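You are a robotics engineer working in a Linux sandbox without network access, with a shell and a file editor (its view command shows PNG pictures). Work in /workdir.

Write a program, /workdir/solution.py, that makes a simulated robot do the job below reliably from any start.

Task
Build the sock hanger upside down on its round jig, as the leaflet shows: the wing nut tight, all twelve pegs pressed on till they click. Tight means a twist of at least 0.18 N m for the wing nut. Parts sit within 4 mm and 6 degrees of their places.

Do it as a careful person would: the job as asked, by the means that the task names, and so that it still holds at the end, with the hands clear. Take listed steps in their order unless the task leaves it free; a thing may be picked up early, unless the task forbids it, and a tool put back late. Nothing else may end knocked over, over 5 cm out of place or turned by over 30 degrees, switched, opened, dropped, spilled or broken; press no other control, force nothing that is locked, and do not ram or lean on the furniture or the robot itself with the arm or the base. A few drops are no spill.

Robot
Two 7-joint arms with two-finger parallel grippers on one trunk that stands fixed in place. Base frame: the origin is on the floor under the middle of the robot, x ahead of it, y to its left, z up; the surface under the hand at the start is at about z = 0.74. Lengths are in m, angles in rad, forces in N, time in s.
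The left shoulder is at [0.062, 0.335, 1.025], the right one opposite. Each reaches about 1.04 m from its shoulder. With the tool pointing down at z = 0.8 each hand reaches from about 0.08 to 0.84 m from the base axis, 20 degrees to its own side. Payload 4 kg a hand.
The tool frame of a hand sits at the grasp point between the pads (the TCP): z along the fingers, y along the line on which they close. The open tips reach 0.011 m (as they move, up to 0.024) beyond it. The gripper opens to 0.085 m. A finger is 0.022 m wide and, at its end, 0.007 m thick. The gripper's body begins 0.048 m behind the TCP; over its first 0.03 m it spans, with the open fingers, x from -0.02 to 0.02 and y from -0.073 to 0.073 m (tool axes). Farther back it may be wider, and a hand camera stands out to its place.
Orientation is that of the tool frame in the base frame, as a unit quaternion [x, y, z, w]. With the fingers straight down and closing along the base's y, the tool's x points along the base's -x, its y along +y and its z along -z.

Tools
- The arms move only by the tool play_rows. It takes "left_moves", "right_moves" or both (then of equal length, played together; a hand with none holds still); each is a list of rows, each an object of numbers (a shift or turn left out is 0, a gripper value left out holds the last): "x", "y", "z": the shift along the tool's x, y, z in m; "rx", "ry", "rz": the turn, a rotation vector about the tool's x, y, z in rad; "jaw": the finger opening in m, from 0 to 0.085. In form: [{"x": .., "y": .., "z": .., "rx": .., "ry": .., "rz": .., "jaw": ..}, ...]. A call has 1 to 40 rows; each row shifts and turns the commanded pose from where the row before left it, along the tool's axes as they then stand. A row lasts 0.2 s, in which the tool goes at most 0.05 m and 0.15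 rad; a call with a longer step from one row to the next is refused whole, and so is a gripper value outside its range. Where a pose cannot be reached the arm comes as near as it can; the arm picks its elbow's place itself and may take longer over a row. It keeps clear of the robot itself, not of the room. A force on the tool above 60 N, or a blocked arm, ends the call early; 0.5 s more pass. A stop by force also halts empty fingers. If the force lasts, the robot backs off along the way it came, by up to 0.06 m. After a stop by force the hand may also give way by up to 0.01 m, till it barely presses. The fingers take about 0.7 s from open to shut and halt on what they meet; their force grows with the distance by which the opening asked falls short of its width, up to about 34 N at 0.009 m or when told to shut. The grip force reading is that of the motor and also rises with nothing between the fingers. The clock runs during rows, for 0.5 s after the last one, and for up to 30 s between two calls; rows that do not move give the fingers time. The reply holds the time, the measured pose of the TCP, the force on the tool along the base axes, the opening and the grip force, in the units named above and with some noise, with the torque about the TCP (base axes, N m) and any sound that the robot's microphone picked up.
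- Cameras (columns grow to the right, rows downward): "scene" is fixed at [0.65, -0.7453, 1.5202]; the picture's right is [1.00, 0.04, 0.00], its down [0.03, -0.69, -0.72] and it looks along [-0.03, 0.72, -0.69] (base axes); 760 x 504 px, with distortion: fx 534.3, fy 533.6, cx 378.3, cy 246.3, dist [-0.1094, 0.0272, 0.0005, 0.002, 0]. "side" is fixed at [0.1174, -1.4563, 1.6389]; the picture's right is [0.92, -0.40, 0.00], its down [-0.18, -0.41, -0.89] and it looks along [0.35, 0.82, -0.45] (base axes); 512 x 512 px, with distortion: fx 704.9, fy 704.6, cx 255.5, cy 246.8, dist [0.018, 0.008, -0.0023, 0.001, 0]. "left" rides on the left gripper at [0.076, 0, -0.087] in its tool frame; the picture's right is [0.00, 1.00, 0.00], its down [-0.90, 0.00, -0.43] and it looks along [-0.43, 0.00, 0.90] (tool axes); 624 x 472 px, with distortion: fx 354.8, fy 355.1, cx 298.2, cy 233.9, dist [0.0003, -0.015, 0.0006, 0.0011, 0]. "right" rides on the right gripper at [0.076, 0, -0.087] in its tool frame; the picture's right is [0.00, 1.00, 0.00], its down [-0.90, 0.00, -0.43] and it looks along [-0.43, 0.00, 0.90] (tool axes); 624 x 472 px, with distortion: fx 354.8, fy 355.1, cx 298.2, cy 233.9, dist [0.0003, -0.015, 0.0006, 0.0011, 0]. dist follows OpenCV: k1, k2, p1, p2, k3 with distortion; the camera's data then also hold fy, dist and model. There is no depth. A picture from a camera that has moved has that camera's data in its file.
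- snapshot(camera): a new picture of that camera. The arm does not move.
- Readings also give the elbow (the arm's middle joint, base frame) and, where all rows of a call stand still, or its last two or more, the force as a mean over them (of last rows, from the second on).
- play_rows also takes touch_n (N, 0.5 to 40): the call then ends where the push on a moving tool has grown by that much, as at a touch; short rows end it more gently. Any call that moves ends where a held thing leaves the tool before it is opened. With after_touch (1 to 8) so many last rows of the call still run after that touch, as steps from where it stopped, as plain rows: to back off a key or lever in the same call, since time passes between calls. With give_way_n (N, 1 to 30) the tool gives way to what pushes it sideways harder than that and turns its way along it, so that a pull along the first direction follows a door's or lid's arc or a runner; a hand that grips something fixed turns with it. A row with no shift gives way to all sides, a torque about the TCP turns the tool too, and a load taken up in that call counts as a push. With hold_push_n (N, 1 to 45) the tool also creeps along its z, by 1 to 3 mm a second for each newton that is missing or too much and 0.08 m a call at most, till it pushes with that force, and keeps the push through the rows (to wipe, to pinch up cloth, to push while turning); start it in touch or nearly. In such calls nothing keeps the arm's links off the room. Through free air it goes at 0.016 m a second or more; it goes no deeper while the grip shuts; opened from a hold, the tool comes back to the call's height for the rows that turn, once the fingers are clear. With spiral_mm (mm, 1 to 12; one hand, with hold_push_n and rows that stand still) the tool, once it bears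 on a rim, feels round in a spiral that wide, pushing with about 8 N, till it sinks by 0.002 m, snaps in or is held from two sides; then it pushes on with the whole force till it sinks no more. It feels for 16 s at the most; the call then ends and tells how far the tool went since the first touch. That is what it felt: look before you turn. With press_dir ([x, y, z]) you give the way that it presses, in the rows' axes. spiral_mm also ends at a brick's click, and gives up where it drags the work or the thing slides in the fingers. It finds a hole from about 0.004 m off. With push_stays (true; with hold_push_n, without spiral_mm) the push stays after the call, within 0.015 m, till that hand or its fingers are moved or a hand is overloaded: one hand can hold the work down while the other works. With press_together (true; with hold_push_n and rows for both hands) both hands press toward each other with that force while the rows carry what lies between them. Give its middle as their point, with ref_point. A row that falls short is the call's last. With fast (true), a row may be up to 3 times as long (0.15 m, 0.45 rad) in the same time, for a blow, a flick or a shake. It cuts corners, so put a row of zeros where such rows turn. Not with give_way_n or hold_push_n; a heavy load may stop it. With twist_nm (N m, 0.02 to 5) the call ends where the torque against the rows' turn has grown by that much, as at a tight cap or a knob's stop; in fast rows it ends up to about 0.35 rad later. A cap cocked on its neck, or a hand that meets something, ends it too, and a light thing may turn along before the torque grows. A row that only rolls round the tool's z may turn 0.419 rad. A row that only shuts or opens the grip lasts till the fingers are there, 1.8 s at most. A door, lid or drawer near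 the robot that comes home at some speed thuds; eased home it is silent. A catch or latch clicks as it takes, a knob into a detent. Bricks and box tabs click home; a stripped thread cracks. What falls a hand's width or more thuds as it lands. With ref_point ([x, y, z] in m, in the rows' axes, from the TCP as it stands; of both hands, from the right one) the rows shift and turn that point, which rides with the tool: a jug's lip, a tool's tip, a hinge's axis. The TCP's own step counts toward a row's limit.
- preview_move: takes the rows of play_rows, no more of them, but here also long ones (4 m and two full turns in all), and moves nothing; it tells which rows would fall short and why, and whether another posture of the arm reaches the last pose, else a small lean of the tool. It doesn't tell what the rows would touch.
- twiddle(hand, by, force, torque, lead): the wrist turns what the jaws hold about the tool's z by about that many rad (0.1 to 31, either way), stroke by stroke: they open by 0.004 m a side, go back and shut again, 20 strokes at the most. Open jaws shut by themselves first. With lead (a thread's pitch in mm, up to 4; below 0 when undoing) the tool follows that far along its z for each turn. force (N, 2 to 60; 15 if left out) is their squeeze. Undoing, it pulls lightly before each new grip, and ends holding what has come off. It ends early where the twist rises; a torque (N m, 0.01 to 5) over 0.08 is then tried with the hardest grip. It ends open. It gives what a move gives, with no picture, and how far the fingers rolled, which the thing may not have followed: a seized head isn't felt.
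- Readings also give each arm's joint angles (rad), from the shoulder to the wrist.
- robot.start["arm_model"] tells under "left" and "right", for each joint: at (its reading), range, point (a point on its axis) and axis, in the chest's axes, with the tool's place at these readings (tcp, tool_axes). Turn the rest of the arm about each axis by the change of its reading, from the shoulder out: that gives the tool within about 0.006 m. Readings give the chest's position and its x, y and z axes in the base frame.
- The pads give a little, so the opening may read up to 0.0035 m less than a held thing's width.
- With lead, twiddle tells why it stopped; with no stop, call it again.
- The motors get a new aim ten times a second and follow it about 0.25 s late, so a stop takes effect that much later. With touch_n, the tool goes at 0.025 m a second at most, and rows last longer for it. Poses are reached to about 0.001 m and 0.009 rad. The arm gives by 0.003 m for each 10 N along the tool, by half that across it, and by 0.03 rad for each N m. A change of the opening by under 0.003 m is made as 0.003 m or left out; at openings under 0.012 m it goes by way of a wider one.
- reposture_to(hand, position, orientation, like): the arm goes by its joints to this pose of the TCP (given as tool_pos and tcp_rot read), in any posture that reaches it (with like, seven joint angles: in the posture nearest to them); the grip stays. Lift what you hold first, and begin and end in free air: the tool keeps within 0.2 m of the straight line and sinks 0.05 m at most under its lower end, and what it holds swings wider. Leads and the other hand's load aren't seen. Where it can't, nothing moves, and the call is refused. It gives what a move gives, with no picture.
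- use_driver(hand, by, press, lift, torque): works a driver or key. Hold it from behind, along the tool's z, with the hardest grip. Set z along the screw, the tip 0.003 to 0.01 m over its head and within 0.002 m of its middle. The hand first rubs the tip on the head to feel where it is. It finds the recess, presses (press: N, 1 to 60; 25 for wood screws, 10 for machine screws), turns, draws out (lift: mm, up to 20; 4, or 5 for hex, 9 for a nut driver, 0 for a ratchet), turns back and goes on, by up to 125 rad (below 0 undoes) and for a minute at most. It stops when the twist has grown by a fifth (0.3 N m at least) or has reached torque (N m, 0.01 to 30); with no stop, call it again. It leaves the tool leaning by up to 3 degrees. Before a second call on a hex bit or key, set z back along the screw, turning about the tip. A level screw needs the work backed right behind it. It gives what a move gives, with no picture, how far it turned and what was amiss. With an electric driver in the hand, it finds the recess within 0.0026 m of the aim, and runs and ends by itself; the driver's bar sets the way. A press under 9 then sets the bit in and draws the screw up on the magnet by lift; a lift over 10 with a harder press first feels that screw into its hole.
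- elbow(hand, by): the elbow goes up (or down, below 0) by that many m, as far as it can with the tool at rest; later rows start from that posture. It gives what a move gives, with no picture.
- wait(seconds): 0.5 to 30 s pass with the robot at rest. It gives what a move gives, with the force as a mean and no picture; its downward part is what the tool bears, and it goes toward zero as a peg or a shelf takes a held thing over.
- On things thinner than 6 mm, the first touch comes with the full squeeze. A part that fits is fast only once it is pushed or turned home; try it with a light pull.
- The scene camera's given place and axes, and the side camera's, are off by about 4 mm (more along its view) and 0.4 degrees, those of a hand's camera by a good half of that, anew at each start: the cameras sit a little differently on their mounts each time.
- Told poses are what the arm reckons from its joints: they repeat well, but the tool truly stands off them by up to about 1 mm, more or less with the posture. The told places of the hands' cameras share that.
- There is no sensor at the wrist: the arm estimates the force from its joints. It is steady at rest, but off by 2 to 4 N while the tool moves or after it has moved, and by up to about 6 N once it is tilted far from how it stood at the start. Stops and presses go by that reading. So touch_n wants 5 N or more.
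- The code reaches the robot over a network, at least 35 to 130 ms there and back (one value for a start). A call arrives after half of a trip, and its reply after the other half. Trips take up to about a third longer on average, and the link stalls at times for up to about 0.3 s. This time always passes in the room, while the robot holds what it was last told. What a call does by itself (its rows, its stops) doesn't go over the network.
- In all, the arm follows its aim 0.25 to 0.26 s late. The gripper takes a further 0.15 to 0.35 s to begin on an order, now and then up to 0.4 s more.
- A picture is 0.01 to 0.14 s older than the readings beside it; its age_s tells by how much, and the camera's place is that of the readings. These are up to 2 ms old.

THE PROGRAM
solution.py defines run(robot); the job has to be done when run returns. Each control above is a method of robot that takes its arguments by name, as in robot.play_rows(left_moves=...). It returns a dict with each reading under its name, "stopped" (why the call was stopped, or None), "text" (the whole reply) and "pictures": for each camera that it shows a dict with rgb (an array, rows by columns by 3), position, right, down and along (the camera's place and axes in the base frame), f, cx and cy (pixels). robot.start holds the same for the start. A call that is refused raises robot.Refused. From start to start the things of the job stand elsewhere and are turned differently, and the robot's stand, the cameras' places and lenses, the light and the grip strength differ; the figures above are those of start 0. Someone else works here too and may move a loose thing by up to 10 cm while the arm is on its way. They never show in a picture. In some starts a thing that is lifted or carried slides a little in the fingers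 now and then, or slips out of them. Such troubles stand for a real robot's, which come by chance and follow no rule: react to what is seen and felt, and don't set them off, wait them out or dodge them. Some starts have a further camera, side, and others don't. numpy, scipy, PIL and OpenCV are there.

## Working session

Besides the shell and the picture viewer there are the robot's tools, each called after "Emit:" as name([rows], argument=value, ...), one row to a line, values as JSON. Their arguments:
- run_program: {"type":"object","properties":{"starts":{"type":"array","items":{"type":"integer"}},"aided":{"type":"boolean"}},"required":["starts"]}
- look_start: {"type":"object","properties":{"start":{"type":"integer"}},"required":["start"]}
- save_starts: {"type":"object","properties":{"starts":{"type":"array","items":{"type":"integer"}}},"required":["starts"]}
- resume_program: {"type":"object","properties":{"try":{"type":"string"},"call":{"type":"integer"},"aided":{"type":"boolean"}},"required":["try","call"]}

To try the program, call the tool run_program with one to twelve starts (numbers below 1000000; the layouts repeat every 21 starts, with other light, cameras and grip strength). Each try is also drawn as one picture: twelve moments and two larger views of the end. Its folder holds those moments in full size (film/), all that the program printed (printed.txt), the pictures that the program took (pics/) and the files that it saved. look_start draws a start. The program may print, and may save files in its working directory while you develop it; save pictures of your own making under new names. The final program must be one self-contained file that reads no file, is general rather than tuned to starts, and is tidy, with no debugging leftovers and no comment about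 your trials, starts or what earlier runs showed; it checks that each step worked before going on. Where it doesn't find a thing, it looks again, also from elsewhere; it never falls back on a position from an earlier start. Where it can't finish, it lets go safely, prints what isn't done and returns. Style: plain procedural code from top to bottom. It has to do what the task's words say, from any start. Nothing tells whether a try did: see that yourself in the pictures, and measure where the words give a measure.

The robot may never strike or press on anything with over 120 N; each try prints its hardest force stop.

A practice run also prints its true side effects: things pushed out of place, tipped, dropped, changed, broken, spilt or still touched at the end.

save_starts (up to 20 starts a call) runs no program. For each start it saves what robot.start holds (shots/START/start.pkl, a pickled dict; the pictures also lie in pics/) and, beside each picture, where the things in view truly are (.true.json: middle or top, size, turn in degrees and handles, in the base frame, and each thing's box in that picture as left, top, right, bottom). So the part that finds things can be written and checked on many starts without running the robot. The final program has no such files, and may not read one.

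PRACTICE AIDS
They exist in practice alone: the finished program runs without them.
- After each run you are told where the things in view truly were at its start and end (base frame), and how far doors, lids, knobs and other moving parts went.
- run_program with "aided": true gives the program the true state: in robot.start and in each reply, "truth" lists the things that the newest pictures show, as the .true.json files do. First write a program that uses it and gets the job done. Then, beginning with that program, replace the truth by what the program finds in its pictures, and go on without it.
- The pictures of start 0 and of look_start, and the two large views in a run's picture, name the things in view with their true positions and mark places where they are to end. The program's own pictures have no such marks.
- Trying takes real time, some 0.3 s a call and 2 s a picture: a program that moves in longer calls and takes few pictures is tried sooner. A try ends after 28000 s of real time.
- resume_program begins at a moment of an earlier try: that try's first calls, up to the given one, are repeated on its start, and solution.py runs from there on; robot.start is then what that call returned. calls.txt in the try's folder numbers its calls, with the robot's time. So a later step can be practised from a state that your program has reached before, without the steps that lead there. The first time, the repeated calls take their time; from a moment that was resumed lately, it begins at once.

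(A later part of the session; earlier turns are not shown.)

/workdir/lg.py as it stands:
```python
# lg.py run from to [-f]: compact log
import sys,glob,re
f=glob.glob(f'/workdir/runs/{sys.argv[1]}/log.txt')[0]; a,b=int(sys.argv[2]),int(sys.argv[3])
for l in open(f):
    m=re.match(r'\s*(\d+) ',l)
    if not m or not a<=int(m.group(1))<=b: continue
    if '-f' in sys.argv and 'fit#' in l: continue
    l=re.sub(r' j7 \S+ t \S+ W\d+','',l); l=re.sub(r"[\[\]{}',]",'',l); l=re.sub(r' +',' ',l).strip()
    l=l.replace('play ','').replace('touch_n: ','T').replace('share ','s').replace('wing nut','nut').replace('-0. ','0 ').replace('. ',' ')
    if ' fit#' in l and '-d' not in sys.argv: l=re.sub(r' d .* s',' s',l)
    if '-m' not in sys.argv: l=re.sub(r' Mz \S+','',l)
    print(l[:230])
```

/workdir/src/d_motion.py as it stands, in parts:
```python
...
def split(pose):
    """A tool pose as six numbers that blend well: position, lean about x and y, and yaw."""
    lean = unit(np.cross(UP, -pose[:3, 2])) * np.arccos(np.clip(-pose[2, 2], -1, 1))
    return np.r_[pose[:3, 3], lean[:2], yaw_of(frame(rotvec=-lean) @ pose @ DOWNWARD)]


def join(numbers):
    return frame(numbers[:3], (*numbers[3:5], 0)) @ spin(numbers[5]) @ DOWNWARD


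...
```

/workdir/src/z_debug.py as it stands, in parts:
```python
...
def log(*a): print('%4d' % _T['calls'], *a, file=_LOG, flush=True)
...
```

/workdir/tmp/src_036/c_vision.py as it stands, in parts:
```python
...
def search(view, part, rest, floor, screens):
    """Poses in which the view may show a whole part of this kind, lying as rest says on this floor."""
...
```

```bash
cd /workdir && cat src/h_job.py src/z_debug.py
```

```text
# ---------------------------------------------------------------- the steps of the leaflet

NUT_SEAT = ARM_HEIGHT + COVER_HEIGHT
THREAD = 7.5 * MM
WING_CLEARANCE = 0.056
TWIST = 0.35
EASE = 0.45
ON_BOLT = (1.5, 1.5, 1.5, 0.3, 0.3, 10)
GIVE_WAY = 0.6 * MM  # for each newton of side force on a peg


def is_in_place(job, hand, place):
    """Whether the part that the hand has just let go is seen in its place; in doubt, it looks from elsewhere too."""
    part = place["part"]
    for swing in (None, -60, 60):
        view = look(job, hand) if swing is None else look_from(job, hand, where(job, place)[:3, 3], 0.2, swing * DEG)
        follow_hub(job, view, [(part["body"], where(job, place))])
        pose, share = locate([view], part, where(job, place), (1, 1, 1, 1, 1, 3), screening(built_bodies(job)))
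        off = inv(where(job, place)) @ pose
        if share > 0.35 and length(off[:3, 3]) < 3.5 * MM and length(rotvec_of(off)[:2]) < 4 * DEG:
            return True
    note_loss(job, where(job, place)[:3, 3])
    return False


def lower_into(job, hand, place):
    """Lowers the load over a pin or the bolt till it rests in its place, and lets go there."""
    top = ARM_HEIGHT if place["part"] is ARM else BOLT_TOP
    for _ in range(3):
        if not line_up(job, hand, place, top - place["seat"][2, 3] + 4 * MM):
            return False
        move(job, hand, raised(where(job, place), -MM) @ hand["load"]["grasp"], touch_n=TOUCH)
        if not still_holds(job, hand):
            return False
        sight(job, hand)
        aside, above, angle = off_place(job, hand, place)
        if aside < 2.5 * MM and above < 4 * MM and angle < 6 * DEG:
            let_go(job, hand)
            return True
    return False


def lay_in(job, hand, place):
    return lower_into(job, hand, place) and is_in_place(job, hand, place)


def nudge(job, hand, pose):
    """Closes the fingers on the end of an arm, pushes it gently to this pose, and opens them again."""
    holds = [grasp_at((98, 0, 6), 3, 0.0128, 0.05, yaw, pitch) for pitch in (-5, -15, -25, -35) for yaw in (0, 180)]
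    for tool in [pose @ hold["grasp"] for hold in holds if reaches(job, hand, pose @ hold["grasp"], None, EASY_REACH)][:1]:
        travel(job, hand, raised(tool, 0.025), 0.05)
        if not move(job, hand, tool, touch_n=TOUCH)["stopped"]:
            set_jaw(job, hand, 0.011)
            move(job, hand, tool, step=0.003, touch_n=TOUCH)
            set_jaw(job, hand, 0.05)


def straighten_arms(job, hand):
    """Turning the nut turns the hub a little under the arms; nudges them back in line, first one way and then the other.

    The whole hanger gives way within its play in the jig, so each nudge goes as much further as the last fell short.
    """
    look_over(job, hand)
    for sense in (1, -1):
        aims = {}
        for _ in range(5):
            askew = [(k, arm) for k, arm in enumerate(built(job, ARM)) if sense * yaw_of(arm["play"]) > 1.5 * DEG]
            if not askew:
                break
            for k, arm in askew:
                aim = aims.get(k, where(job, arm)) @ spin(-yaw_of(arm["play"]))
                aims[k] = where(job, arm) @ spin(np.clip(yaw_of(inv(where(job, arm)) @ aim), -9 * DEG, 9 * DEG))
                nudge(job, hand, aims[k])
            look_over(job, hand)


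def tighten(job, hand, idle):
    """Turns on in small steps till the twist, read at rest, stays well above the one asked for."""
    twists = [idle]
    while min(twists[-2:]) < idle + TWIST and len(twists) < 12:
        twists.append(play(job, hand, [{"rz": 0.1}] + [{"x": 0.0}] * 4)[hand["name"] + "_moment"][2])
    return min(twists[-2:]) >= idle + TWIST


def screw_on(job, hand, place):
    """Sets the nut on the bolt and turns it, half a turn at a time, till it is tight.

    Each stroke turns about a point halfway back to where the hub stood, so that the hub does not wander in the jig.
    When the nut first bears on the cover, it is eased a little while the arms are set straight.
    """
    home, grip_height = job["hub"][:3, 3], hand["load"]["grasp"][2, 3]
    start_yaw = bearing(hand, hand_pose(home, 0)) + 1.5 * np.pi
    place["seat"] = frame((NUT_SEAT + THREAD) * UP)
    place["seat"] = place["seat"] @ spin(start_yaw - split(where(job, place) @ hand["load"]["grasp"])[5])
    if not lower_into(job, hand, place):
        return False
    nut, idle_twists, straight, tight = where(job, place), [], False, False
    for _ in range(30):
        set_jaw(job, hand, WING_CLEARANCE)
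        view = look(job, hand)
        nut, share = max((locate([view], NUT, nut @ spin(turn * DEG), ON_BOLT) for turn in (0, -25, 25)), key=best_fit)
        height = nut[2, 3] - home[2] - NUT_SEAT
        if not tight and (share < 0.3 or length(nut[:2, 3] - home[:2]) > 7 * MM):
            note_loss(job, home)
            return False
        follow_hub(job, view, [(NUT["body"], nut)])
        if tight and height > 3 * MM:
            raise Stuck("the wing nut jams above the cover")
        if tight:
            place["seat"] = frame(NUT_SEAT * UP) @ spin(yaw_of(nut) - yaw_of(job["hub"]))
            return True
        yaw = nearest_turn(yaw_of(nut), start_yaw, np.pi)
        roll(job, hand, wound_yaw(hand) - yaw)
        move(job, hand, hand_pose(np.r_[(nut[:2, 3] + home[:2]) / 2, nut[2, 3] + grip_height], yaw))
        set_jaw(job, hand, 0.0)
        push = {"hold_push_n": 5} if height > THREAD - 1.5 * MM else {}
        reply = roll(job, hand, yaw - start_yaw + np.pi, twist_nm=0.35, **push)
        if not reply["stopped"]:
            idle_twists.append(reply[hand["name"] + "_moment"][2])
        elif straight:
            tight = tighten(job, hand, np.median(idle_twists or [0.1]))
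        elif height < 3.5 * MM:
            roll(job, hand, -EASE)
            set_jaw(job, hand, WING_CLEARANCE)
            grip, straight = hand["pose"], True
            straighten_arms(job, hand)
            travel(job, hand, grip, WING_CLEARANCE)
        nut = frame(nut[:3, 3], (0, 0, wound_yaw(hand)))
    raise Stuck("the wing nut does not run down its thread")


def clicked(job):
    return "snap" in job["heard"] or "click" in job["heard"]


def press(job, hand, place, shift):
    """Presses the held peg down in steps, this far beside its place, till it clicks; then eases off.

    The arm bends under the push, so each step also sets the peg upright again and gives way to the side force.
    """
    start, aim, idle = hand["pose"], hand["pose"], hand["force"]
    steps = [shift - off_place(job, hand, place)[1] * UP] + [-0.005 * UP] * 16
    for step in steps:
        foot = frame((aim @ inv(hand["load"]["grasp"]))[:3, 3])
        righting = foot @ frame(rotvec=rotvec_of(start @ inv(hand["pose"])) * (1, 1, 0)) @ inv(foot)
        goal = frame(step + GIVE_WAY * (hand["force"] - idle) * (1, 1, 0)) @ righting @ aim
        stopped = play(job, hand, rows_through(aim, [goal], 0.004) + [{"x": 0.0}] * 2)["stopped"]
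        aim = hand["pose"] if stopped else goal
        aside, above, _ = off_place(job, hand, place)
        if stopped or clicked(job) or hand["force"][2] - idle[2] > 52 or (aside > 6 * MM and above > 6 * MM) or above < -8 * MM:
            break
    play(job, hand, rows_through(aim, [hand["pose"]], 0.01) + [{"x": 0.0}] * 2)


def press_on(job, hand, place):
    """Presses the held peg on its stud till it clicks, and lets go. Where it does not, it tries a little to each side."""
    job["heard"] = ""
    for x, y in [(0, 0), (0, 0), (1.5, 0), (-1.5, 0), (0, 1.5), (0, -1.5)]:
        if not line_up(job, hand, place, STUD_TOP - ARM_HEIGHT + 0.01):
            return False
        press(job, hand, place, np.array([x, y, 0]) * MM)
        if clicked(job):
            let_go(job, hand)
            return is_in_place(job, hand, place)
        move(job, hand, raised(hand["pose"], 0.02), step=0.004)
        if not still_holds(job, hand):
            return False
    return False


def fill(job, places, put_in):
    """Fetches a part for each of the places, the farthest first, and puts it in."""
    part, changes = places[0]["part"], 0
    for _ in range(len(places) + 8):
        hand = job["hand"]
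        places.sort(key=lambda place: -length(apply(where(job, place), part["middle"]) - hand["shoulder"]))
        place = fetch(job, hand, places)
        if not place:
            if changes == 2:
                raise Stuck(f"no further {part['name']} was found where it can be picked up")
            change_hands(job)
            changes += 1
            continue
        easiest = min(like_poses(job, place), key=lambda pose: stretch(hand, pose @ hand["load"]["grasp"]))
        place["seat"] = inv(where(job, place["on"])) @ easiest
        if put_in(job, hand, place):
            job["built"].append(place)
            places = without(places, place)
        else:
            if hand["load"]:
                give_back(job, hand)
            look_over(job, hand)
        if not places:
            return
    raise Stuck(f"the next {part['name']} does not go into its place")


def work_with(job, name):
    if job["hand"] is not job[name]:
        change_hands(job)
    return job["hand"]


def build(job):
    for name, parts in (("left", [ARM]), ("right", [PEG, COVER, NUT])):
        find_hub(job, work_with(job, name))
        survey(job, job["hand"], parts)
    job["board"] = [(BOARD_PATCH, frame(peg["pose"][:3, 3])) for peg in loose(job, PEG) if bottom_of(peg) > job["table"] + 5 * MM]
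    work_with(job, "left")
    fill(job, [new_place(ARM, spin(k * 60 * DEG) @ frame((PIN_RADIUS, 0, 0))) for k in range(6)], lay_in)
    work_with(job, "right")
    fill(job, [new_place(COVER, frame(ARM_HEIGHT * UP))], lay_in)
    work_with(job, "right")
    fill(job, [new_place(NUT, frame((NUT_SEAT + THREAD) * UP))], screw_on)
    straighten_arms(job, work_with(job, "right"))
    if any(abs(yaw_of(arm["play"])) > 3.5 * DEG for arm in built(job, ARM)):
        print("Not done: an arm could not be set straight on the hub.")
    job["ceiling"] = job["hub"][2, 3] + ARM_HEIGHT + PEG_HEIGHT + 0.008
    for stud in STUDS:
        work_with(job, "right")
        fill(job, [new_place(PEG, frame((stud, 0, ARM_HEIGHT)), arm) for arm in built(job, ARM)], press_on)


def new_job(robot):
    job = {"robot": robot, "table": 0.74, "ceiling": 0.9, "loose": [], "built": [], "board": [], "heard": "",
           "lost at": None, "tried": []}
    for name in ("left", "right"):
        model = robot.start["arm_model"][name]
        job[name] = {"name": name, "load": None, "mount error": np.eye(4), "model": model,
                     "shoulder": np.array(robot.start["chest position"]) + np.array(model["point"][0]) * (1, 1, 0),
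                     "roll sense": -np.sign(np.dot(model["axis"][6], model["tool_axes"][2]))}
    job["hand"] = job["left"]
    take_readings(job, robot.start)
    return job


def run(robot):
    job = new_job(robot)
    try:
        build(job)
    except (Stuck, robot.Refused) as trouble:
        undone = [f"{part['count'] - len(built(job, part))} x {part['name']}"
                  for part in (ARM, COVER, NUT, PEG) if len(built(job, part)) < part["count"]]
        print(f"Stopped, because {trouble}. Not fitted: {', '.join(undone)}.")
        if still_holds(job, job["hand"]):
            give_back(job, job["hand"])
    park(job, job["hand"])


# ================================================================ debug only
import pickle, sys, io, time as _time, traceback, base64
np.set_printoptions(precision=1, suppress=True, linewidth=200)
_LIMIT = 6000; _T0 = _time.time(); _LOG = open('log.txt', 'w'); _T = {'views': [], 'fits': [], 'calls': 0, 'depth': 0}
def log(*a): print('%4d' % _T['calls'], *a, file=_LOG, flush=True)
def p6(T): return np.r_[T[:3, 3] / MM, Rotation.from_matrix(T[:3, :3]).as_euler('ZYX') / DEG]
def t6(T): return p6(T @ DOWNWARD) * [1, 1, 1, 1, -1, 1]
_CONST = {k: v for k, v in list(globals().items()) if isinstance(v, dict) and k.isupper() and not k.startswith('_')}
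_CONST.update({k + '.body': v['body'] for k, v in list(_CONST.items()) if 'body' in v})
class _P(pickle.Pickler):
    def persistent_id(self, o):
        if isinstance(o, _Proxy): return 'robot'
        if isinstance(o, dict):
            for k, v in _CONST.items():
                if v is o: return k
def _load(f, robot=None):
    class U(pickle.Unpickler):
        def persistent_load(self, k): return robot if k == 'robot' else _CONST[k]
    return U(f).load()
class _Proxy:
    def __init__(s, r): s._r = r; s.start = r.start; s.Refused = r.Refused
    def __getattr__(s, n):
        f = getattr(s._r, n)
        def g(**k):
            assert _time.time() - _T0 < _LIMIT, 'dev limit'
            _T['calls'] += 1
            try: r = f(**k)
            except s.Refused as e: log('REFUSED', n, str(e)[:300]); raise
            _T['last'] = r
            if n not in ('snapshot', 'preview_move'):
                hs = [h for h in ('left', 'right') if h + '_moves' in k or k.get('hand') == h] or ['right']; h = hs[0]
                known = ('time', 'chest', 'left_', 'right_', 'stopped')
                extra = [l for l in r['text'].split('\n') if not l.startswith(known) and 'joints allow' not in l]
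                T = frame(r[h + '_tool_pos'], Rotation.from_quat(r[h + '_tcp_rot']).as_rotvec())
                log('   ', n[:4], h[0], len(k.get(h + '_moves', [])), t6(T), 'F', r[h + '_force'], 'Mz', r[h + '_moment'][2], 'w %.1f' % (r[h + '_opening'] / MM), 'j7', r[h + '_joint angles'][6],
                    't', r['time'], 'W%d' % (_time.time() - _T0), 'q%.1f/%.1f/%.1f' % tuple(r[h + '_joint angles'][i] for i in (2, 4, 5)), 'E%.2f/%.2f/%.2f' % tuple(r[h + '_elbow']), {a: b for a, b in k.items() if 'moves' not in a} or '', r['stopped'] or '', extra or '')
            return r
        return g
_make_view = make_view
def make_view(picture, hand):
    v = _make_view(picture, hand); v['id'] = len(_T['views'])
    _T['views'].append((dict(picture), hand['mount error'], hand['opening'], _T['calls'])); return v
_locate = locate
def locate(views, part, pose, spread, others=(), pivot=None, **k):
    out, share = _locate(views, part, pose, spread, others, pivot, **k)
    if not _T['depth']:
        _T['fits'].append(dict(views=[v['id'] for v in views], part=part, pose=pose, spread=spread, others=others, pivot=pivot, k=k, out=out, share=share))
        ref = pivot if pivot is not None else frame(pose[:3, 3])
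        log('  fit#%d v%d' % (len(_T['fits']) - 1, views[0]['id']), part['name'], 'held' if pivot is not None else '', p6(out), 'd', p6(inv(ref) @ out @ inv(pose) @ ref), 'share %.2f' % share)
    return out, share
def _wrap(name, quiet=False, after=None):
    if name not in globals(): return
    f = globals()[name]
    def g(*a, **k):
        if not quiet: log('>', name, *[x.get('name') or x.get('part', {}).get('name', '') for x in a if isinstance(x, dict) and 'robot' not in x])
        _T['depth'] += quiet
        try: r = f(*a, **k)
        finally: _T['depth'] -= quiet
        if after: after(r, *a)
        return r
    globals()[name] = g
def _save(job, tag):
    _P(open('job_%04d_%s.pkl' % (_T['calls'], tag), 'wb')).dump(job)
def _loose(job): return [(t['part']['name'][0] + ('' if is_upright(t['pose']) else '/%d' % (np.arccos(t['pose'][2, 2]) / DEG)), *np.round(np.r_[middle_of(t)[:2] / MM, bottom_of(t) / MM, p6(t['pose'])[3]]).astype(int).tolist(), round(float(t.get('merit',0)), 2)) for t in job['loose']]
_wrap('search', True); _wrap('scan', True, lambda r, job, views, part, th: log('  scan v%d' % views[0]['id'], part['name'], th, 'missing', missing(job, part), 'W%d' % (_time.time() - _T0)))
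_wrap('find_hub', True, lambda r, job, hand: (log('hub', p6(job['hub']), 'mount', p6(hand['mount error'])), _save(job, 'hub')))
_wrap('hunt', False, lambda r, job, hand, part: (log('loose', [t for t in _loose(job) if t[0][0] == part['name'][0]]), _save(job, 'hunt')))
_wrap('survey', False, lambda r, job, *a: (log('loose', [t for t in _loose(job) if t[0][0] in [p['name'][0] for p in a[1]]]), _save(job, 'survey')))
_wrap('fetch', False, lambda r, job, *a: _save(job, 'fetch'))
_wrap('note_loss', False, lambda r, job, *a: print('loss', _T['calls'], end='; '))
_wrap('follow_hub', True, lambda r, job, view, *a: log('  hub v%d' % view['id'], p6(job['hub'])[[0, 1, 3]], np.array([yaw_of(t['play']) / DEG for t in built(job, ARM)]), 's', ''.join('%d' % min(9, s * 10) for s in r)))
_wrap('press', True, lambda r, job, hand, place, f: log('  pressed', np.array(off_place(job, hand, place)) / (MM, MM, DEG), '%.1f' % (off_place(job, hand, place)[1] / MM), job['heard']))
_wrap('line_up', False, lambda r, job, hand, place, h: log('  lined', r, np.array(off_place(job, hand, place)) / (MM, MM, DEG) if hand['load'] else ''))
_wrap('is_in_place', False, lambda r, *a: log('  in place', r))
for _n in ('pick_up', 'put_down', 'give_back', 'let_go', 'drag', 'press_on', 'change_hands', 'look_over'): _wrap(_n)
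for _n in ('fill', 'straighten_arms'): _wrap(_n, False, lambda r, job, *a, n=_n: _save(job, n))
_run = run
def _finish():
    _P(open('trace.pkl', 'wb')).dump({'views': _T['views'], 'fits': _T['fits']})
def _resume(robot, blob, calls):
    job = _load(io.BytesIO(base64.b64decode(blob)), robot); _T['calls'] = calls
    for t in job['loose']: t.setdefault('merit', t.get('share'))
    for h in ('left', 'right'): job[h].setdefault('model', _MODEL[h])
    robot.start.setdefault('chest position', [0, 0, 1.025])
    if 'left_tool_pos' in robot.start: take_readings(job, robot.start)
    return job
def run(robot):
    try: (_body if '_body' in globals() else _run)(_Proxy(robot))
    except Exception: log(traceback.format_exc()); print(traceback.format_exc().splitlines()[-1][:100])
    finally: _finish()
```

```bash
cd /workdir && python lg.py 038_start96 425 470 | cut -c1-230; echo ......; python lg.py 038_start96 545 575 | cut -c1-230
```

```text
425 r 3 610.1 -277.7 853.5 -91 -14.8 0 F 0.5 -1.0 2.5 w 27.9 q-0.4/0.0/1.0 E0.35/-0.41/1.32
426 r 3 609.2 -269.1 823.8 -91.1 -15.2 -0.2 F 1.3 -1.0 1.1 w 27.9 q-0.4/0.0/0.9 E0.36/-0.41/1.31 T14
427 r 3 610.8 -269.1 819.7 -91 -14.8 0 F 0.9 -1.1 1.1 w 27.9 q-0.4/0.0/0.9 E0.36/-0.41/1.30
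428 r 1 610.8 -269.1 819.6 -91 -14.8 0 F 1.1 -1.0 1.1 w 12.0 q-0.4/0.0/0.9 E0.36/-0.41/1.30
429 r 5 609.8 -268.3 837.9 -91.5 -15.2 -0.1 F 0.7 -0.3 0.3 w 12.0 q-0.4/0.0/0.9 E0.35/-0.41/1.31
429 > press_on right peg
429 > line_up right peg
430 r 6 724.7 -267.9 854.2 -91.9 -14.9 0 F 0.4 -0.6 0.7 w 12.0 q-0.3/0.0/1.3 E0.42/-0.39/1.23
431 r 9 681.2 -88.7 941.9 -91.9 -15 0.2 F -0.1 -0.9 1.7 w 12.0 q-0.3/0.0/1.3 E0.39/-0.29/1.28
432 fit#148 v105 peg held 681.5 -85.5 872.9 -91.8 0.2 0.1 s0.99
432 hub v105 684.6 0.4 27.7 -0.5 -0.1 -0.5 1.1 0.2 0.9 s 98168565
433 r 5 681.4 -87 921.4 -92.4 -15 0.2 F 1.2 0.5 1.9 w 12.0 q-0.3/0.0/1.3 E0.39/-0.29/1.28
434 fit#149 v106 peg held 682.1 -83.5 853.1 -92.4 0.2 0.1 s0.98
434 hub v106 684.6 0.5 27.8 -0.5 -0.2 -0.5 1.1 0 -0.1 s 78169184
435 r 4 680.8 -87.5 921.7 -92.5 -14.7 -0.2 F 0.9 0.9 1.6 w 12.0 q-0.3/0.0/1.3 E0.40/-0.29/1.28
436 fit#150 v107 peg held 680.6 -84 853.3 -92.4 0 -0.3 s0.99
436 hub v107 684.3 0.7 27.9 -0.9 -0.3 -0.2 1 0.1 -0.3 s 87179195
436 lined True 0.6 19.4 0.5
437 r 7 681.2 -86.7 909.7 -92.5 -14.8 -0.2 F -1.0 -0.9 12.4 w 12.0 q-0.3/0.0/1.3 E0.40/-0.29/1.27
438 r 4 680.7 -86.9 908.2 -92.3 -15 0.3 F 0.3 0.3 15.2 w 12.0 q-0.3/0.0/1.2 E0.40/-0.29/1.27
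439 r 4 681.1 -86.5 907.3 -92.3 -15 0 F -2.5 -0.2 20.2 w 12.0 q-0.3/0.0/1.2 E0.40/-0.29/1.27
440 r 4 680.6 -86 903.3 -92.2 -14.6 0.5 F 1.3 1.6 21.2 w 12.0 q-0.3/0.0/1.2 E0.40/-0.29/1.27 heard: snap
441 r 4 680.6 -86 903.4 -92.2 -14.6 0.5 F 1.3 0.3 4.6 w 12.0 q-0.3/0.0/1.2 E0.40/-0.29/1.27
441 pressed 0.7 0.7 0.4 0.7 heard: snap
441 > let_go right
442 r 1 680.7 -86.2 901.9 -92.2 -14.6 0.5 F 0.9 0.4 2.1 w 27.9 q-0.3/0.0/1.2 E0.40/-0.29/1.27
443 r 3 679.7 -93.7 932 -92.2 -14.6 0.6 F 1.0 -1.3 1.9 w 27.9 q-0.3/0.0/1.3 E0.39/-0.29/1.28
443 > is_in_place right peg
444 hub v108 685.2 0.4 27.6 -1.2 -0.7 -0.4 0.7 -0.3 -0.8 s 77198995
444 fit#151 v108 peg 681.2 -83 834.1 -93.1 -0.1 0.1 s0.99
444 in place True
444 > fetch right
444 > pick_up right peg
445 r 11 556.1 -282.1 868.2 -90.5 -15 0 F -0.7 0.1 2.6 w 27.9 q-0.4/-0.0/0.9 E0.31/-0.41/1.35
446 fit#152 v109 peg 555.1 -265.4 750.9 -90.5 0 0 s0.54
447 r 3 554.9 -278.5 853.2 -90.2 -14.8 -0.4 F -0.6 -0.1 2.6 w 27.9 q-0.4/-0.0/0.9 E0.32/-0.41/1.35
448 r 3 555.4 -269.2 824.2 -90.7 -15.1 -0.1 F 0.6 -0.4 3.2 w 27.9 q-0.4/-0.0/0.8 E0.33/-0.41/1.33 T14
449 r 3 554.6 -269.3 818.8 -90.7 -15.1 -0.1 F 1.5 -0.5 3.4 w 27.9 q-0.4/-0.0/0.8 E0.33/-0.41/1.33
450 r 1 554.5 -269.2 818.9 -90.4 -14.7 0.4 F 1.5 -0.5 2.4 w 12.0 q-0.4/-0.0/0.8 E0.33/-0.41/1.34
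451 r 5 555.4 -268.9 838.2 -90.5 -15.1 -0.1 F 0.2 0.1 -0.5 w 12.0 q-0.4/-0.0/0.8 E0.32/-0.41/1.34
451 > press_on right peg
451 > line_up right peg
452 r 14 636.8 -268.2 888.3 -120.4 -12.8 0.1 F -0.7 -0.7 2.3 w 0.0 q-0.2/-0.1/0.9 E0.33/-0.37/1.34 stopped in row 7 (right hand): the held thing left the tool; the commanded pose is now the measured one
452 > note_loss
452 > let_go right
453 r 1 636.4 -268.2 888.1 -120.4 -12.8 0.1 F -0.8 -0.7 2.2 w 27.9 q-0.2/-0.1/0.9 E0.33/-0.37/1.34 heard: thud thud thud
454 r 3 633.1 -274.5 917.8 -120.4 -12.9 0.1 F 0.9 -0.7 2.3 w 27.9 q-0.2/-0.1/1.0 E0.32/-0.37/1.36
454 lined False
454 > look_over right
455 r 19 624.9 39.2 950.8 148 -21.8 0.1 F -0.7 -0.7 0.5 w 85.2 q0.4/0.0/1.3 E0.27/-0.07/1.28
456 hub v110 685.8 -0.1 27.4 -0.7 -0.5 -0.4 0.9 -0.3 -0.3 s 69199894
457 r 24 682.4 -71.4 951.1 -92.3 -21.9 0.1 F 0.2 -0.5 2.0 w 85.2 q-0.4/-0.1/1.3 E0.39/-0.31/1.29
458 hub v111 685.3 0.6 27.3 -0.8 -0.4 -0.4 0.6 0 -0.1 s 89199195
458 > fetch right
458 > hunt right peg
459 r 16 573.1 -365.5 919.4 -174 -21.8 -25 F 0.5 0.2 3.4 w 85.2 q-0.2/-0.6/0.8 E0.25/-0.45/1.38
461 r 9 616.6 -269.9 952.2 -173.8 -5 -0.3 F 0.0 -0.5 1.3 w 85.2 q0.1/-0.0/1.1 E0.30/-0.30/1.37
463 r 9 553.7 -185.7 919 -173.7 -21.4 25.6 F -1.4 0.7 0.9 w 85.2 q0.4/0.5/0.8 E0.21/-0.16/1.38
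464 scan v112 peg True missing 1 W1467
465 r 12 540.7 -379.3 963.9 -172.8 -22.3 -25 F 1.3 -1.6 2.9 w 85.2 q-0.6/-0.4/0.9 E0.19/-0.48/1.39
467 r 9 592.6 -261 1001.8 -172.7 -4.8 0.1 F -0.9 -0.4 2.0 w 85.2 q-0.3/0.1/1.2 E0.27/-0.34/1.39
469 r 9 512.7 -160 964.5 -172.4 -22.1 24.8 F -1.8 0.2 1.1 w 85.2 q0.2/0.6/1.0 E0.18/-0.20/1.41
470 scan v115 peg True missing 1 W1505
......
546 r 9 549.3 -437.6 964.7 -130.6 -21.7 25.1 F 1.1 -0.5 3.3 w 85.2 q-0.3/-0.2/0.3 E0.15/-0.39/1.43
547 scan v151 peg True missing 1 W1896
548 r 20 555.7 -410.7 964.2 108.9 -21.6 -25.2 F -0.8 1.6 0.2 w 85.2 q0.7/-0.3/0.3 E0.17/-0.28/1.43
550 r 9 680.5 -437.2 1000.8 109.3 -5.3 0.2 F 0.0 0.7 0.5 w 85.2 q0.3/-0.2/1.5 E0.37/-0.34/1.31
552 r 9 663.2 -355.3 964.2 109.2 -21.7 25 F 0.5 1.5 -0.6 w 85.2 q0.5/0.0/2.0 E0.44/-0.25/1.18
553 scan v154 peg True missing 1 W1932
553 loose (p 611 -314 751 90 0.93) (p 556 -314 751 90 0.92) (p 556 -362 751 88 0.84) (p 666 -314 751 89 0.85) (p 611 -362 751 90 0.9) (p 666 -362 751 89 0.92)
553 > pick_up right peg
554 r 10 667.2 -297.2 868.6 89 -15 0.6 F 0.2 0.3 -0.4 w 28.3 q0.5/-0.1/1.2 E0.38/-0.21/1.27
555 fit#153 v157 peg 665.7 -314.1 750.9 88.7 0 -0.1 s0.94
556 r 3 665.1 -301.1 853.7 88.7 -15.2 -0.2 F 0.4 2.0 0.9 w 28.3 q0.5/-0.1/1.2 E0.38/-0.21/1.27
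557 r 3 665.7 -310 823 88.9 -14.8 0.2 F 0.1 1.5 0.7 w 28.3 q0.5/-0.1/1.1 E0.39/-0.21/1.26 T14
558 r 3 666.1 -310.8 819.7 88.7 -14.9 -0.6 F -1.1 1.0 -0.3 w 28.3 q0.5/-0.1/1.1 E0.39/-0.21/1.26
559 r 1 666.3 -310.7 819.9 88.7 -14.9 -0.6 F -1.1 1.0 -0.2 w 12.0 q0.5/-0.1/1.1 E0.39/-0.21/1.26
560 r 5 665.1 -310.9 837.5 88.4 -14.9 0.2 F -0.1 0.5 -0.5 w 12.0 q0.5/-0.1/1.2 E0.38/-0.21/1.27
560 > press_on right peg
560 > line_up right peg
561 r 22 687.3 -310.2 889.5 131.7 -8.4 1.6 F 0.1 -0.2 1.5 w 0.0 q0.2/-0.1/1.1 E0.37/-0.27/1.30 stopped in row 9 (right hand): the held thing left the tool; the commanded pose is now the measured one
561 > note_loss
561 > let_go right
562 r 1 687.4 -310.2 889.4 131.6 -8.5 1.6 F 0.2 -0.3 1.3 w 27.9 q0.2/-0.1/1.1 E0.37/-0.27/1.30
563 r 3 685.2 -306.1 919.5 131.6 -8.5 1.6 F 1.3 -0.1 0.2 w 27.9 q0.3/-0.1/1.2 E0.36/-0.27/1.31
563 lined False
563 > look_over right
564 r 13 624.4 38.4 950.6 148 -21.8 0.1 F -0.5 0.7 0.6 w 85.2 q0.3/0.1/1.3 E0.28/-0.09/1.29
565 hub v158 685.8 0 27.1 -0.4 -0.2 -0.2 1.2 -0.1 -0.1 s 69199894
566 r 24 682.5 -70.1 950.9 -92.2 -22 -0.1 F 0.4 1.3 1.6 w 85.2 q-0.5/0.0/1.3 E0.40/-0.32/1.28
567 hub v159 685.3 0.6 27.3 -0.8 -0.3 -0.4 0.6 0.1 -0.1 s 89199195
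567 > fetch right
567 > hunt right peg
568 r 17 615.9 -403.2 918.6 -178.3 -21.6 -25.1 F 0.8 -0.3 3.2 w 85.2 q-0.4/-0.4/0.8 E0.26/-0.49/1.36
570 r 9 668 -309.8 952.1 -178.2 -5 0.1 F 0.6 0.8 -0.9 w 85.2 q-0.0/0.0/1.2 E0.34/-0.33/1.34
572 r 9 610.7 -222.6 918.9 -178.4 -21.7 25.1 F -1.1 0.6 0.9 w 85.2 q0.3/0.5/0.9 E0.26/-0.18/1.36
573 scan v160 peg True missing 1 W1999
574 r 13 541.2 -378.7 964.1 -172.6 -21.9 -25.1 F 1.9 0.3 2.4 w 85.2 q-0.6/-0.3/0.9 E0.19/-0.50/1.39
```

View /workdir/runs/038_start96/film.png

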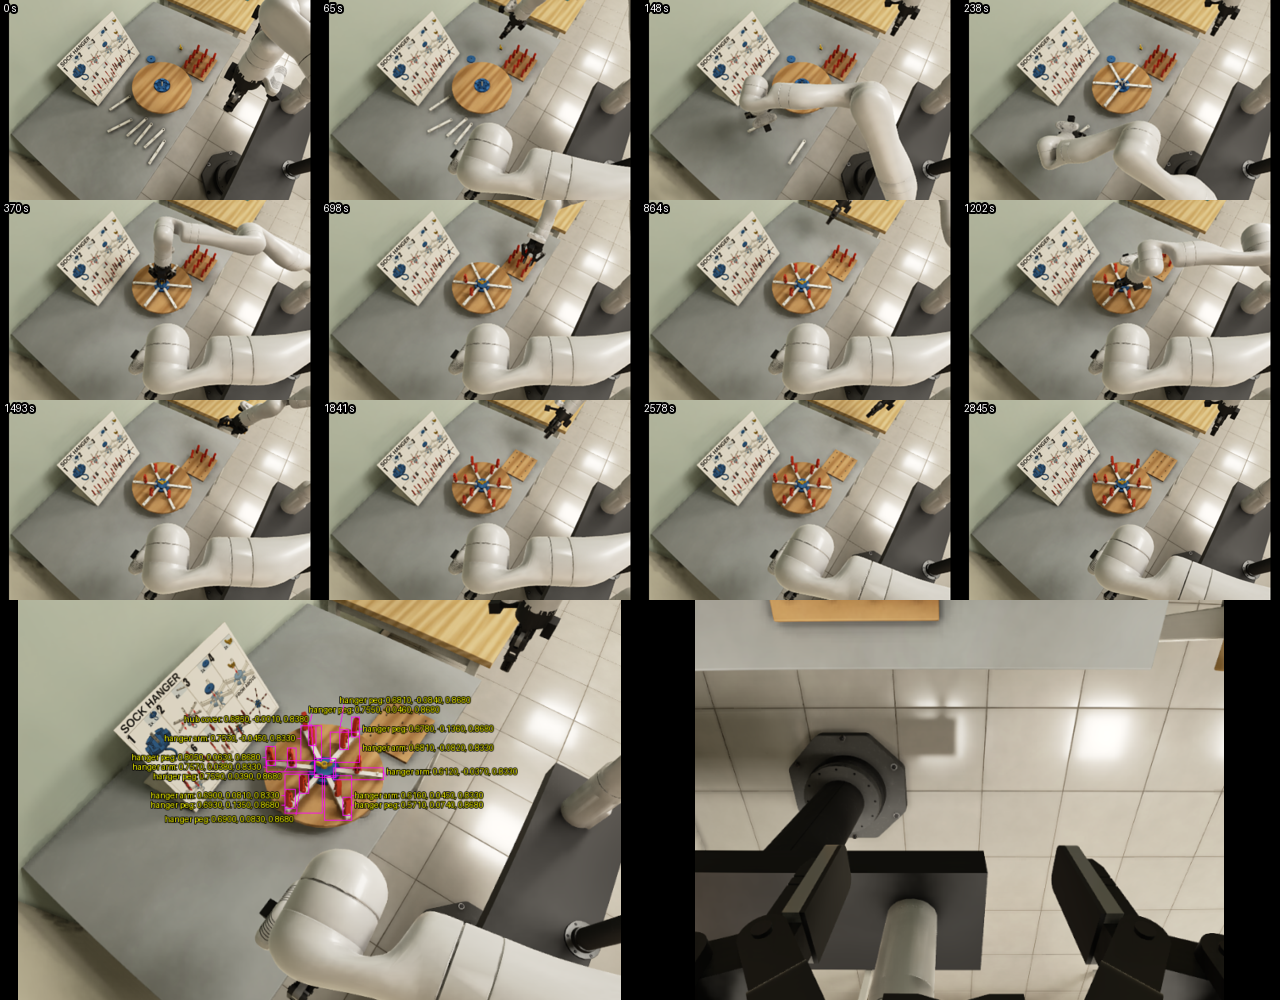

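```bash
cd /workdir && cat > tmp/t60.py <<'EOF'
import glob,re,sys
import numpy as np
for d in sorted(glob.glob('runs/0[2-9]*_start*')):
    try: L=open(d+'/log.txt').read().split('\n')
    except: continue
    for i,l in enumerate(L):
        if 'held thing left' in l:
            m=re.search(r'play (\w) (\d+) \[([^\]]*)\]',l)
            if not m: continue
            p=[float(x) for x in m.group(3).split()]
            row=re.search(r'row (\d+)',l)
            prev=[x for x in L[:i] if '> pick_up' in x]
            part=prev[-1].split()[-1] if prev else '?'
            heard=' '.join(re.findall(r"heard: [^']*",' '.join(L[i:i+6])))
            nxt=[x for x in L[i:] if ' loose [' in x]
            fallen=re.findall(r"\('\w/\d+', ([-\d]+), ([-\d]+), ([-\d]+)",nxt[0]) if nxt else []
            ds=[(int(a),int(b),int(c),int(np.hypot(int(a)-p[0],int(b)-p[1]))) for a,b,c in fallen]
            print(d[5:],l.split()[0],part,m.group(2),row.group(1) if row else '',[round(x) for x in p[:5]],heard,ds)
EOF
python tmp/t60.py | cut -c1-200
```

```text
020_start10 24 ? 37 33 [732, -17, 898, -42, 13]  []
020_start4 23 ? 9 9 [539, 280, 894, 89, 15] heard: thud []
020_start4 84 ? 11 5 [704, 180, 893, 88, -5] heard: thud []
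020_start5 75 ? 30 5 [686, 234, 900, 117, 10] heard: thud []
023_start10 113 arm 9 6 [811, 206, 868, 133, -15]  []
023_start5 390 peg 11 10 [555, -270, 978, -92, -15] heard: thud []
024_start1 166 nut 26 20 [748, -397, 895, -141, -41] heard: thud [(820, -541, 741, 160)]
024_start1 582 nut 9 8 [756, -304, 898, -31, 0]  []
024_start1 991 peg 27 17 [715, -372, 977, 91, 20] heard: thud, thud [(734, -316, 741, 59)]
024_start8 131 arm 12 11 [727, 328, 793, 95, -30] heard: thud []
024_start8 486 peg 11 8 [665, -318, 936, -89, -15]  [(652, -203, 754, 115)]
025_start1 415 peg 15 7 [645, -136, 979, 117, -22] heard: thud []
025_start15 46 arm 22 6 [587, 141, 895, 114, -3] heard: thud heard: thud []
025_start21 504 peg 17 10 [732, -146, 977, 129, -34] heard: thud [(660, -169, 741, 75)]
025_start21 545 peg 36 12 [672, -198, 979, 149, -8] heard: thud [(660, -169, 741, 30), (746, -184, 741, 75)]
025_start21 656 peg 11 6 [732, -370, 849, -95, -55]  [(714, -347, 741, 29)]
025_start21 712 peg 22 9 [663, -220, 981, 140, -8] heard: thud [(558, -234, 751, 106)]
025_start35 28 arm 9 5 [685, 137, 893, 92, -5]  []
025_start8 365 peg 14 9 [594, -90, 979, -140, -13] heard: thud [(646, -234, 751, 153)]
025_start8 512 peg 11 11 [653, -259, 937, -76, -45] heard: thud [(616, -230, 751, 47)]
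027_start1 489 peg 14 11 [695, -270, 888, -141, -14]  [(629, -318, 751, 82)]
027_start21 74 arm 13 11 [717, 260, 806, 32, 15]  [(683, 273, 741, 35)]
027_start21 379 arm 13 4 [735, 311, 892, 150, -5] heard: thud [(730, 320, 741, 9)]
027_start21 463 nut 13 8 [706, -113, 902, -62, 0] heard: thud []
027_start21 499 nut 32 12 [741, -221, 882, -149, -3] heard: thud [(714, -364, 740, 145)]
027_start21 781 peg 15 4 [572, -215, 902, 96, -31]  [(548, -169, 741, 51)]
027_start21 980 peg 17 10 [634, -115, 980, 151, -15] heard: thud [(548, -169, 741, 101), (593, -135, 741, 45)]
027_start36 36 arm 6 6 [725, 259, 866, 90, -5]  [(679, 265, 741, 46)]
027_start36 222 nut 8 8 [743, -321, 804, -155, -15]  []
027_start36 677 peg 17 7 [672, -226, 980, 150, -15] heard: thud []
027_start37 190 arm 12 12 [727, 272, 805, 29, 15]  []
027_start37 604 peg 14 4 [625, -264, 888, 96, -14]  []
027_start38 236 nut 30 14 [757, -320, 801, -178, 0]  [(791, -270, 741, 60)]
027_start38 760 peg 14 7 [658, -240, 937, -152, -15] heard: thud [(784, -286, 741, 134)]
027_start39 353 peg 15 6 [607, -226, 904, 107, -22]  []
027_start8 474 peg 16 8 [694, -321, 888, -121, -28]  [(746, -343, 741, 56)]
027_start8 908 peg 14 11 [801, -38, 937, -163, -32] heard: thud, thud [(746, -343, 741, 309), (939, -195, 741, 208)]
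029_start21 206 nut 27 5 [807, -234, 822, 154, -22]  [(788, -189, 739, 49)]
029_start21 222 nut 40 22 [760, -267, 822, -157, -10]  []
029_start38 184 nut 30 18 [758, -320, 802, -144, 0]  []
029_start39 591 peg 21 13 [660, -359, 845, 163, -8]  [(700, -345, 741, 42)]
029_start44 69 arm 39 31 [689, 252, 906, -75, 6] heard: thud []
029_start44 199 arm 16 15 [727, 334, 806, 150, -5]  []
029_start45 36 arm 40 31 [740, 269, 835, -83, 5]  []
029_start47 168 cover 5 5 [763, -202, 782, 121, -10]  []
029_start8 108 arm 13 9 [690, 264, 806, 45, 14]  []
030_start50 144 arm 5 5 [662, 254, 784, -46, 0]  [(692, 226, 740, 41)]
030_start51 231 nut 27 27 [744, -332, 814, -62, 0]  []
030_start51 290 nut 26 19 [765, -366, 846, 96, 31]  [(930, -445, 742, 183)]
030_start51 675 peg 17 8 [740, -264, 887, -59, 10] heard: thud [(719, -204, 741, 63)]
030_start52 268 nut 5 5 [721, -179, 794, -71, 0]  []
030_start52 828 peg 30 30 [725, -359, 853, -89, -15]  [(730, -302, 740, 57), (686, -414, 740, 67)]
030_start53 73 arm 5 5 [683, 261, 785, 92, -5]  []
030_start53 265 nut 25 18 [746, -362, 814, -108, 0]  []
030_start53 711 peg 12 8 [644, -123, 972, -154, -15] heard: thud [(761, -162, 751, 123), (769, -186, 740, 140), (597, -162, 740, 60)]
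030_start53 806 peg 13 5 [736, -299, 942, 146, -32] heard: thud [(761, -162, 751, 139), (769, -186, 740, 117), (597, -162, 740, 195)]
030_start54 127 arm 10 6 [775, 260, 894, 119, -30] heard: thud [(661, 260, 740, 114)]
030_start55 736 peg 19 12 [744, -393, 805, -116, -19]  [(670, -102, 740, 300), (749, -394, 740, 4)]
036_start76 124 arm 14 7 [726, 307, 808, 61, 13]  []
036_start78 575 peg 36 9 [633, -305, 888, 128, -19]  [(544, -278, 750, 92)]
036_start83 525 peg 16 6 [715, -194, 979, -91, -38] heard: thud [(772, -348, 741, 164)]
036_start84 573 peg 14 6 [615, -268, 888, -112, -13]  [(569, -320, 752, 69)]
036_start84 705 peg 29 15 [643, -358, 858, -179, 0]  [(569, -320, 752, 82), (752, -279, 740, 134)]
036_start85 188 nut 34 10 [835, -322, 827, 160, -33]  [(792, -356, 740, 54)]
036_start85 521 peg 27 24 [719, -320, 904, 155, -29] heard: thud [(663, -416, 741, 110), (727, -391, 741, 71)]
036_start85 574 peg 34 7 [630, -355, 855, 120, -19]  [(663, -416, 741, 69), (727, -391, 741, 103)]
038_start86 122 arm 30 8 [726, 304, 826, 132, 5]  [(730, 318, 740, 14)]
038_start86 502 peg 25 8 [597, -232, 903, -120, -16] heard: thud []
038_start88 114 arm 20 20 [724, 282, 804, -150, -5]  []
038_start88 537 peg 30 26 [714, -266, 889, -111, -12]  [(635, -171, 740, 123)]
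038_start88 729 peg 10 2 [620, -175, 834, -128, -29]  [(634, -160, 740, 20)]
038_start93 485 peg 14 13 [726, -269, 888, -153, -15]  []
038_start93 527 peg 14 6 [751, -196, 979, -153, -32] heard: thud [(726, -303, 740, 109)]
038_start95 591 peg 35 27 [686, -305, 888, -133, -13]  [(714, -262, 740, 51)]
038_start96 452 peg 14 7 [637, -268, 888, -120, -13] heard: thud, thud, thud []
038_start96 561 peg 22 9 [687, -310, 890, 132, -8]  []
038_start97 139 arm 8 4 [785, 250, 877, 121, -30]  []
```

```bash
cd /workdir && python lg.py 038_start96 575 830 | grep -v "^[0-9]* [rl] [0-9]" | cut -c1-230 | grep -v "hub v\|fit#\|pressed\|lined\|let_go\|in place\|is_in_place\|press_on\|line_up" | head -80
```

```text
579 scan v163 peg True missing 1 W2037
585 scan v166 peg True missing 1 W2076
591 scan v169 peg True missing 1 W2111
597 scan v172 peg True missing 1 W2149
603 scan v175 peg True missing 1 W2181
606 elbo r 0 657.8 -242.9 950.8 109.7 25.3 -24.6 F 1.6 -0.7 3.5 w 85.2 q-0.4/-0.5/0.9 E0.30/-0.42/1.36 hand: right by: 0.2 right hand out of reach approached as far as the arm can: row 1
610 scan v178 peg True missing 1 W2210
614 elbo r 0 440.1 -13.6 952.2 29.6 24.9 -24.7 F -0.7 0.7 0.2 w 85.2 q-0.3/0.9/1.0 E0.19/-0.19/1.40 hand: right by: 0.2 right hand out of reach approached as far as the arm can: row 1
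619 scan v181 peg True missing 1 W2261
620 elbo r 0 549.6 -204.9 950.7 30 24.6 24.9 F 1.3 -0.9 2.8 w 85.2 q-0.4/-0.5/0.9 E0.26/-0.41/1.39 hand: right by: 0.2 right hand out of reach approached as far as the arm can: row 1
626 scan v184 peg True missing 1 W2297
632 scan v187 peg True missing 1 W2330
638 scan v190 peg True missing 1 W2365
644 scan v193 peg True missing 1 W2396
650 scan v196 peg True missing 1 W2428
656 scan v199 peg True missing 1 W2461
656 loose (p 611 -314 751 90 0.93) (p 556 -314 751 90 0.92) (p 556 -362 751 88 0.84) (p 611 -362 751 90 0.9) (p 666 -362 751 89 0.92) (p 675 -309 751 120 0.78)
656 > pick_up right peg
678 > fill
678 > fetch right
678 > pick_up right peg
699 > fetch right
699 > pick_up right peg
724 > fetch right
724 > pick_up right peg
746 > fetch right
746 > pick_up right peg
770 > fetch right
770 > pick_up right peg
793 > fetch right
793 > note_loss
793 > hunt right peg
796 elbo r 0 652.6 -79.7 926.1 -151.8 -22 -24.8 F -0.4 -1.9 3.2 w 84.8 q-0.2/-0.5/0.9 E0.35/-0.32/1.33 hand: right by: 0.2 right hand out of reach approached as far as the arm can: row 1
800 scan v232 peg True missing 1 W2899
806 scan v235 peg True missing 1 W2926
812 scan v238 peg True missing 1 W2952
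818 scan v241 peg True missing 1 W2977
824 scan v244 peg True missing 1 W3002
830 scan v247 peg True missing 1 W3027
```

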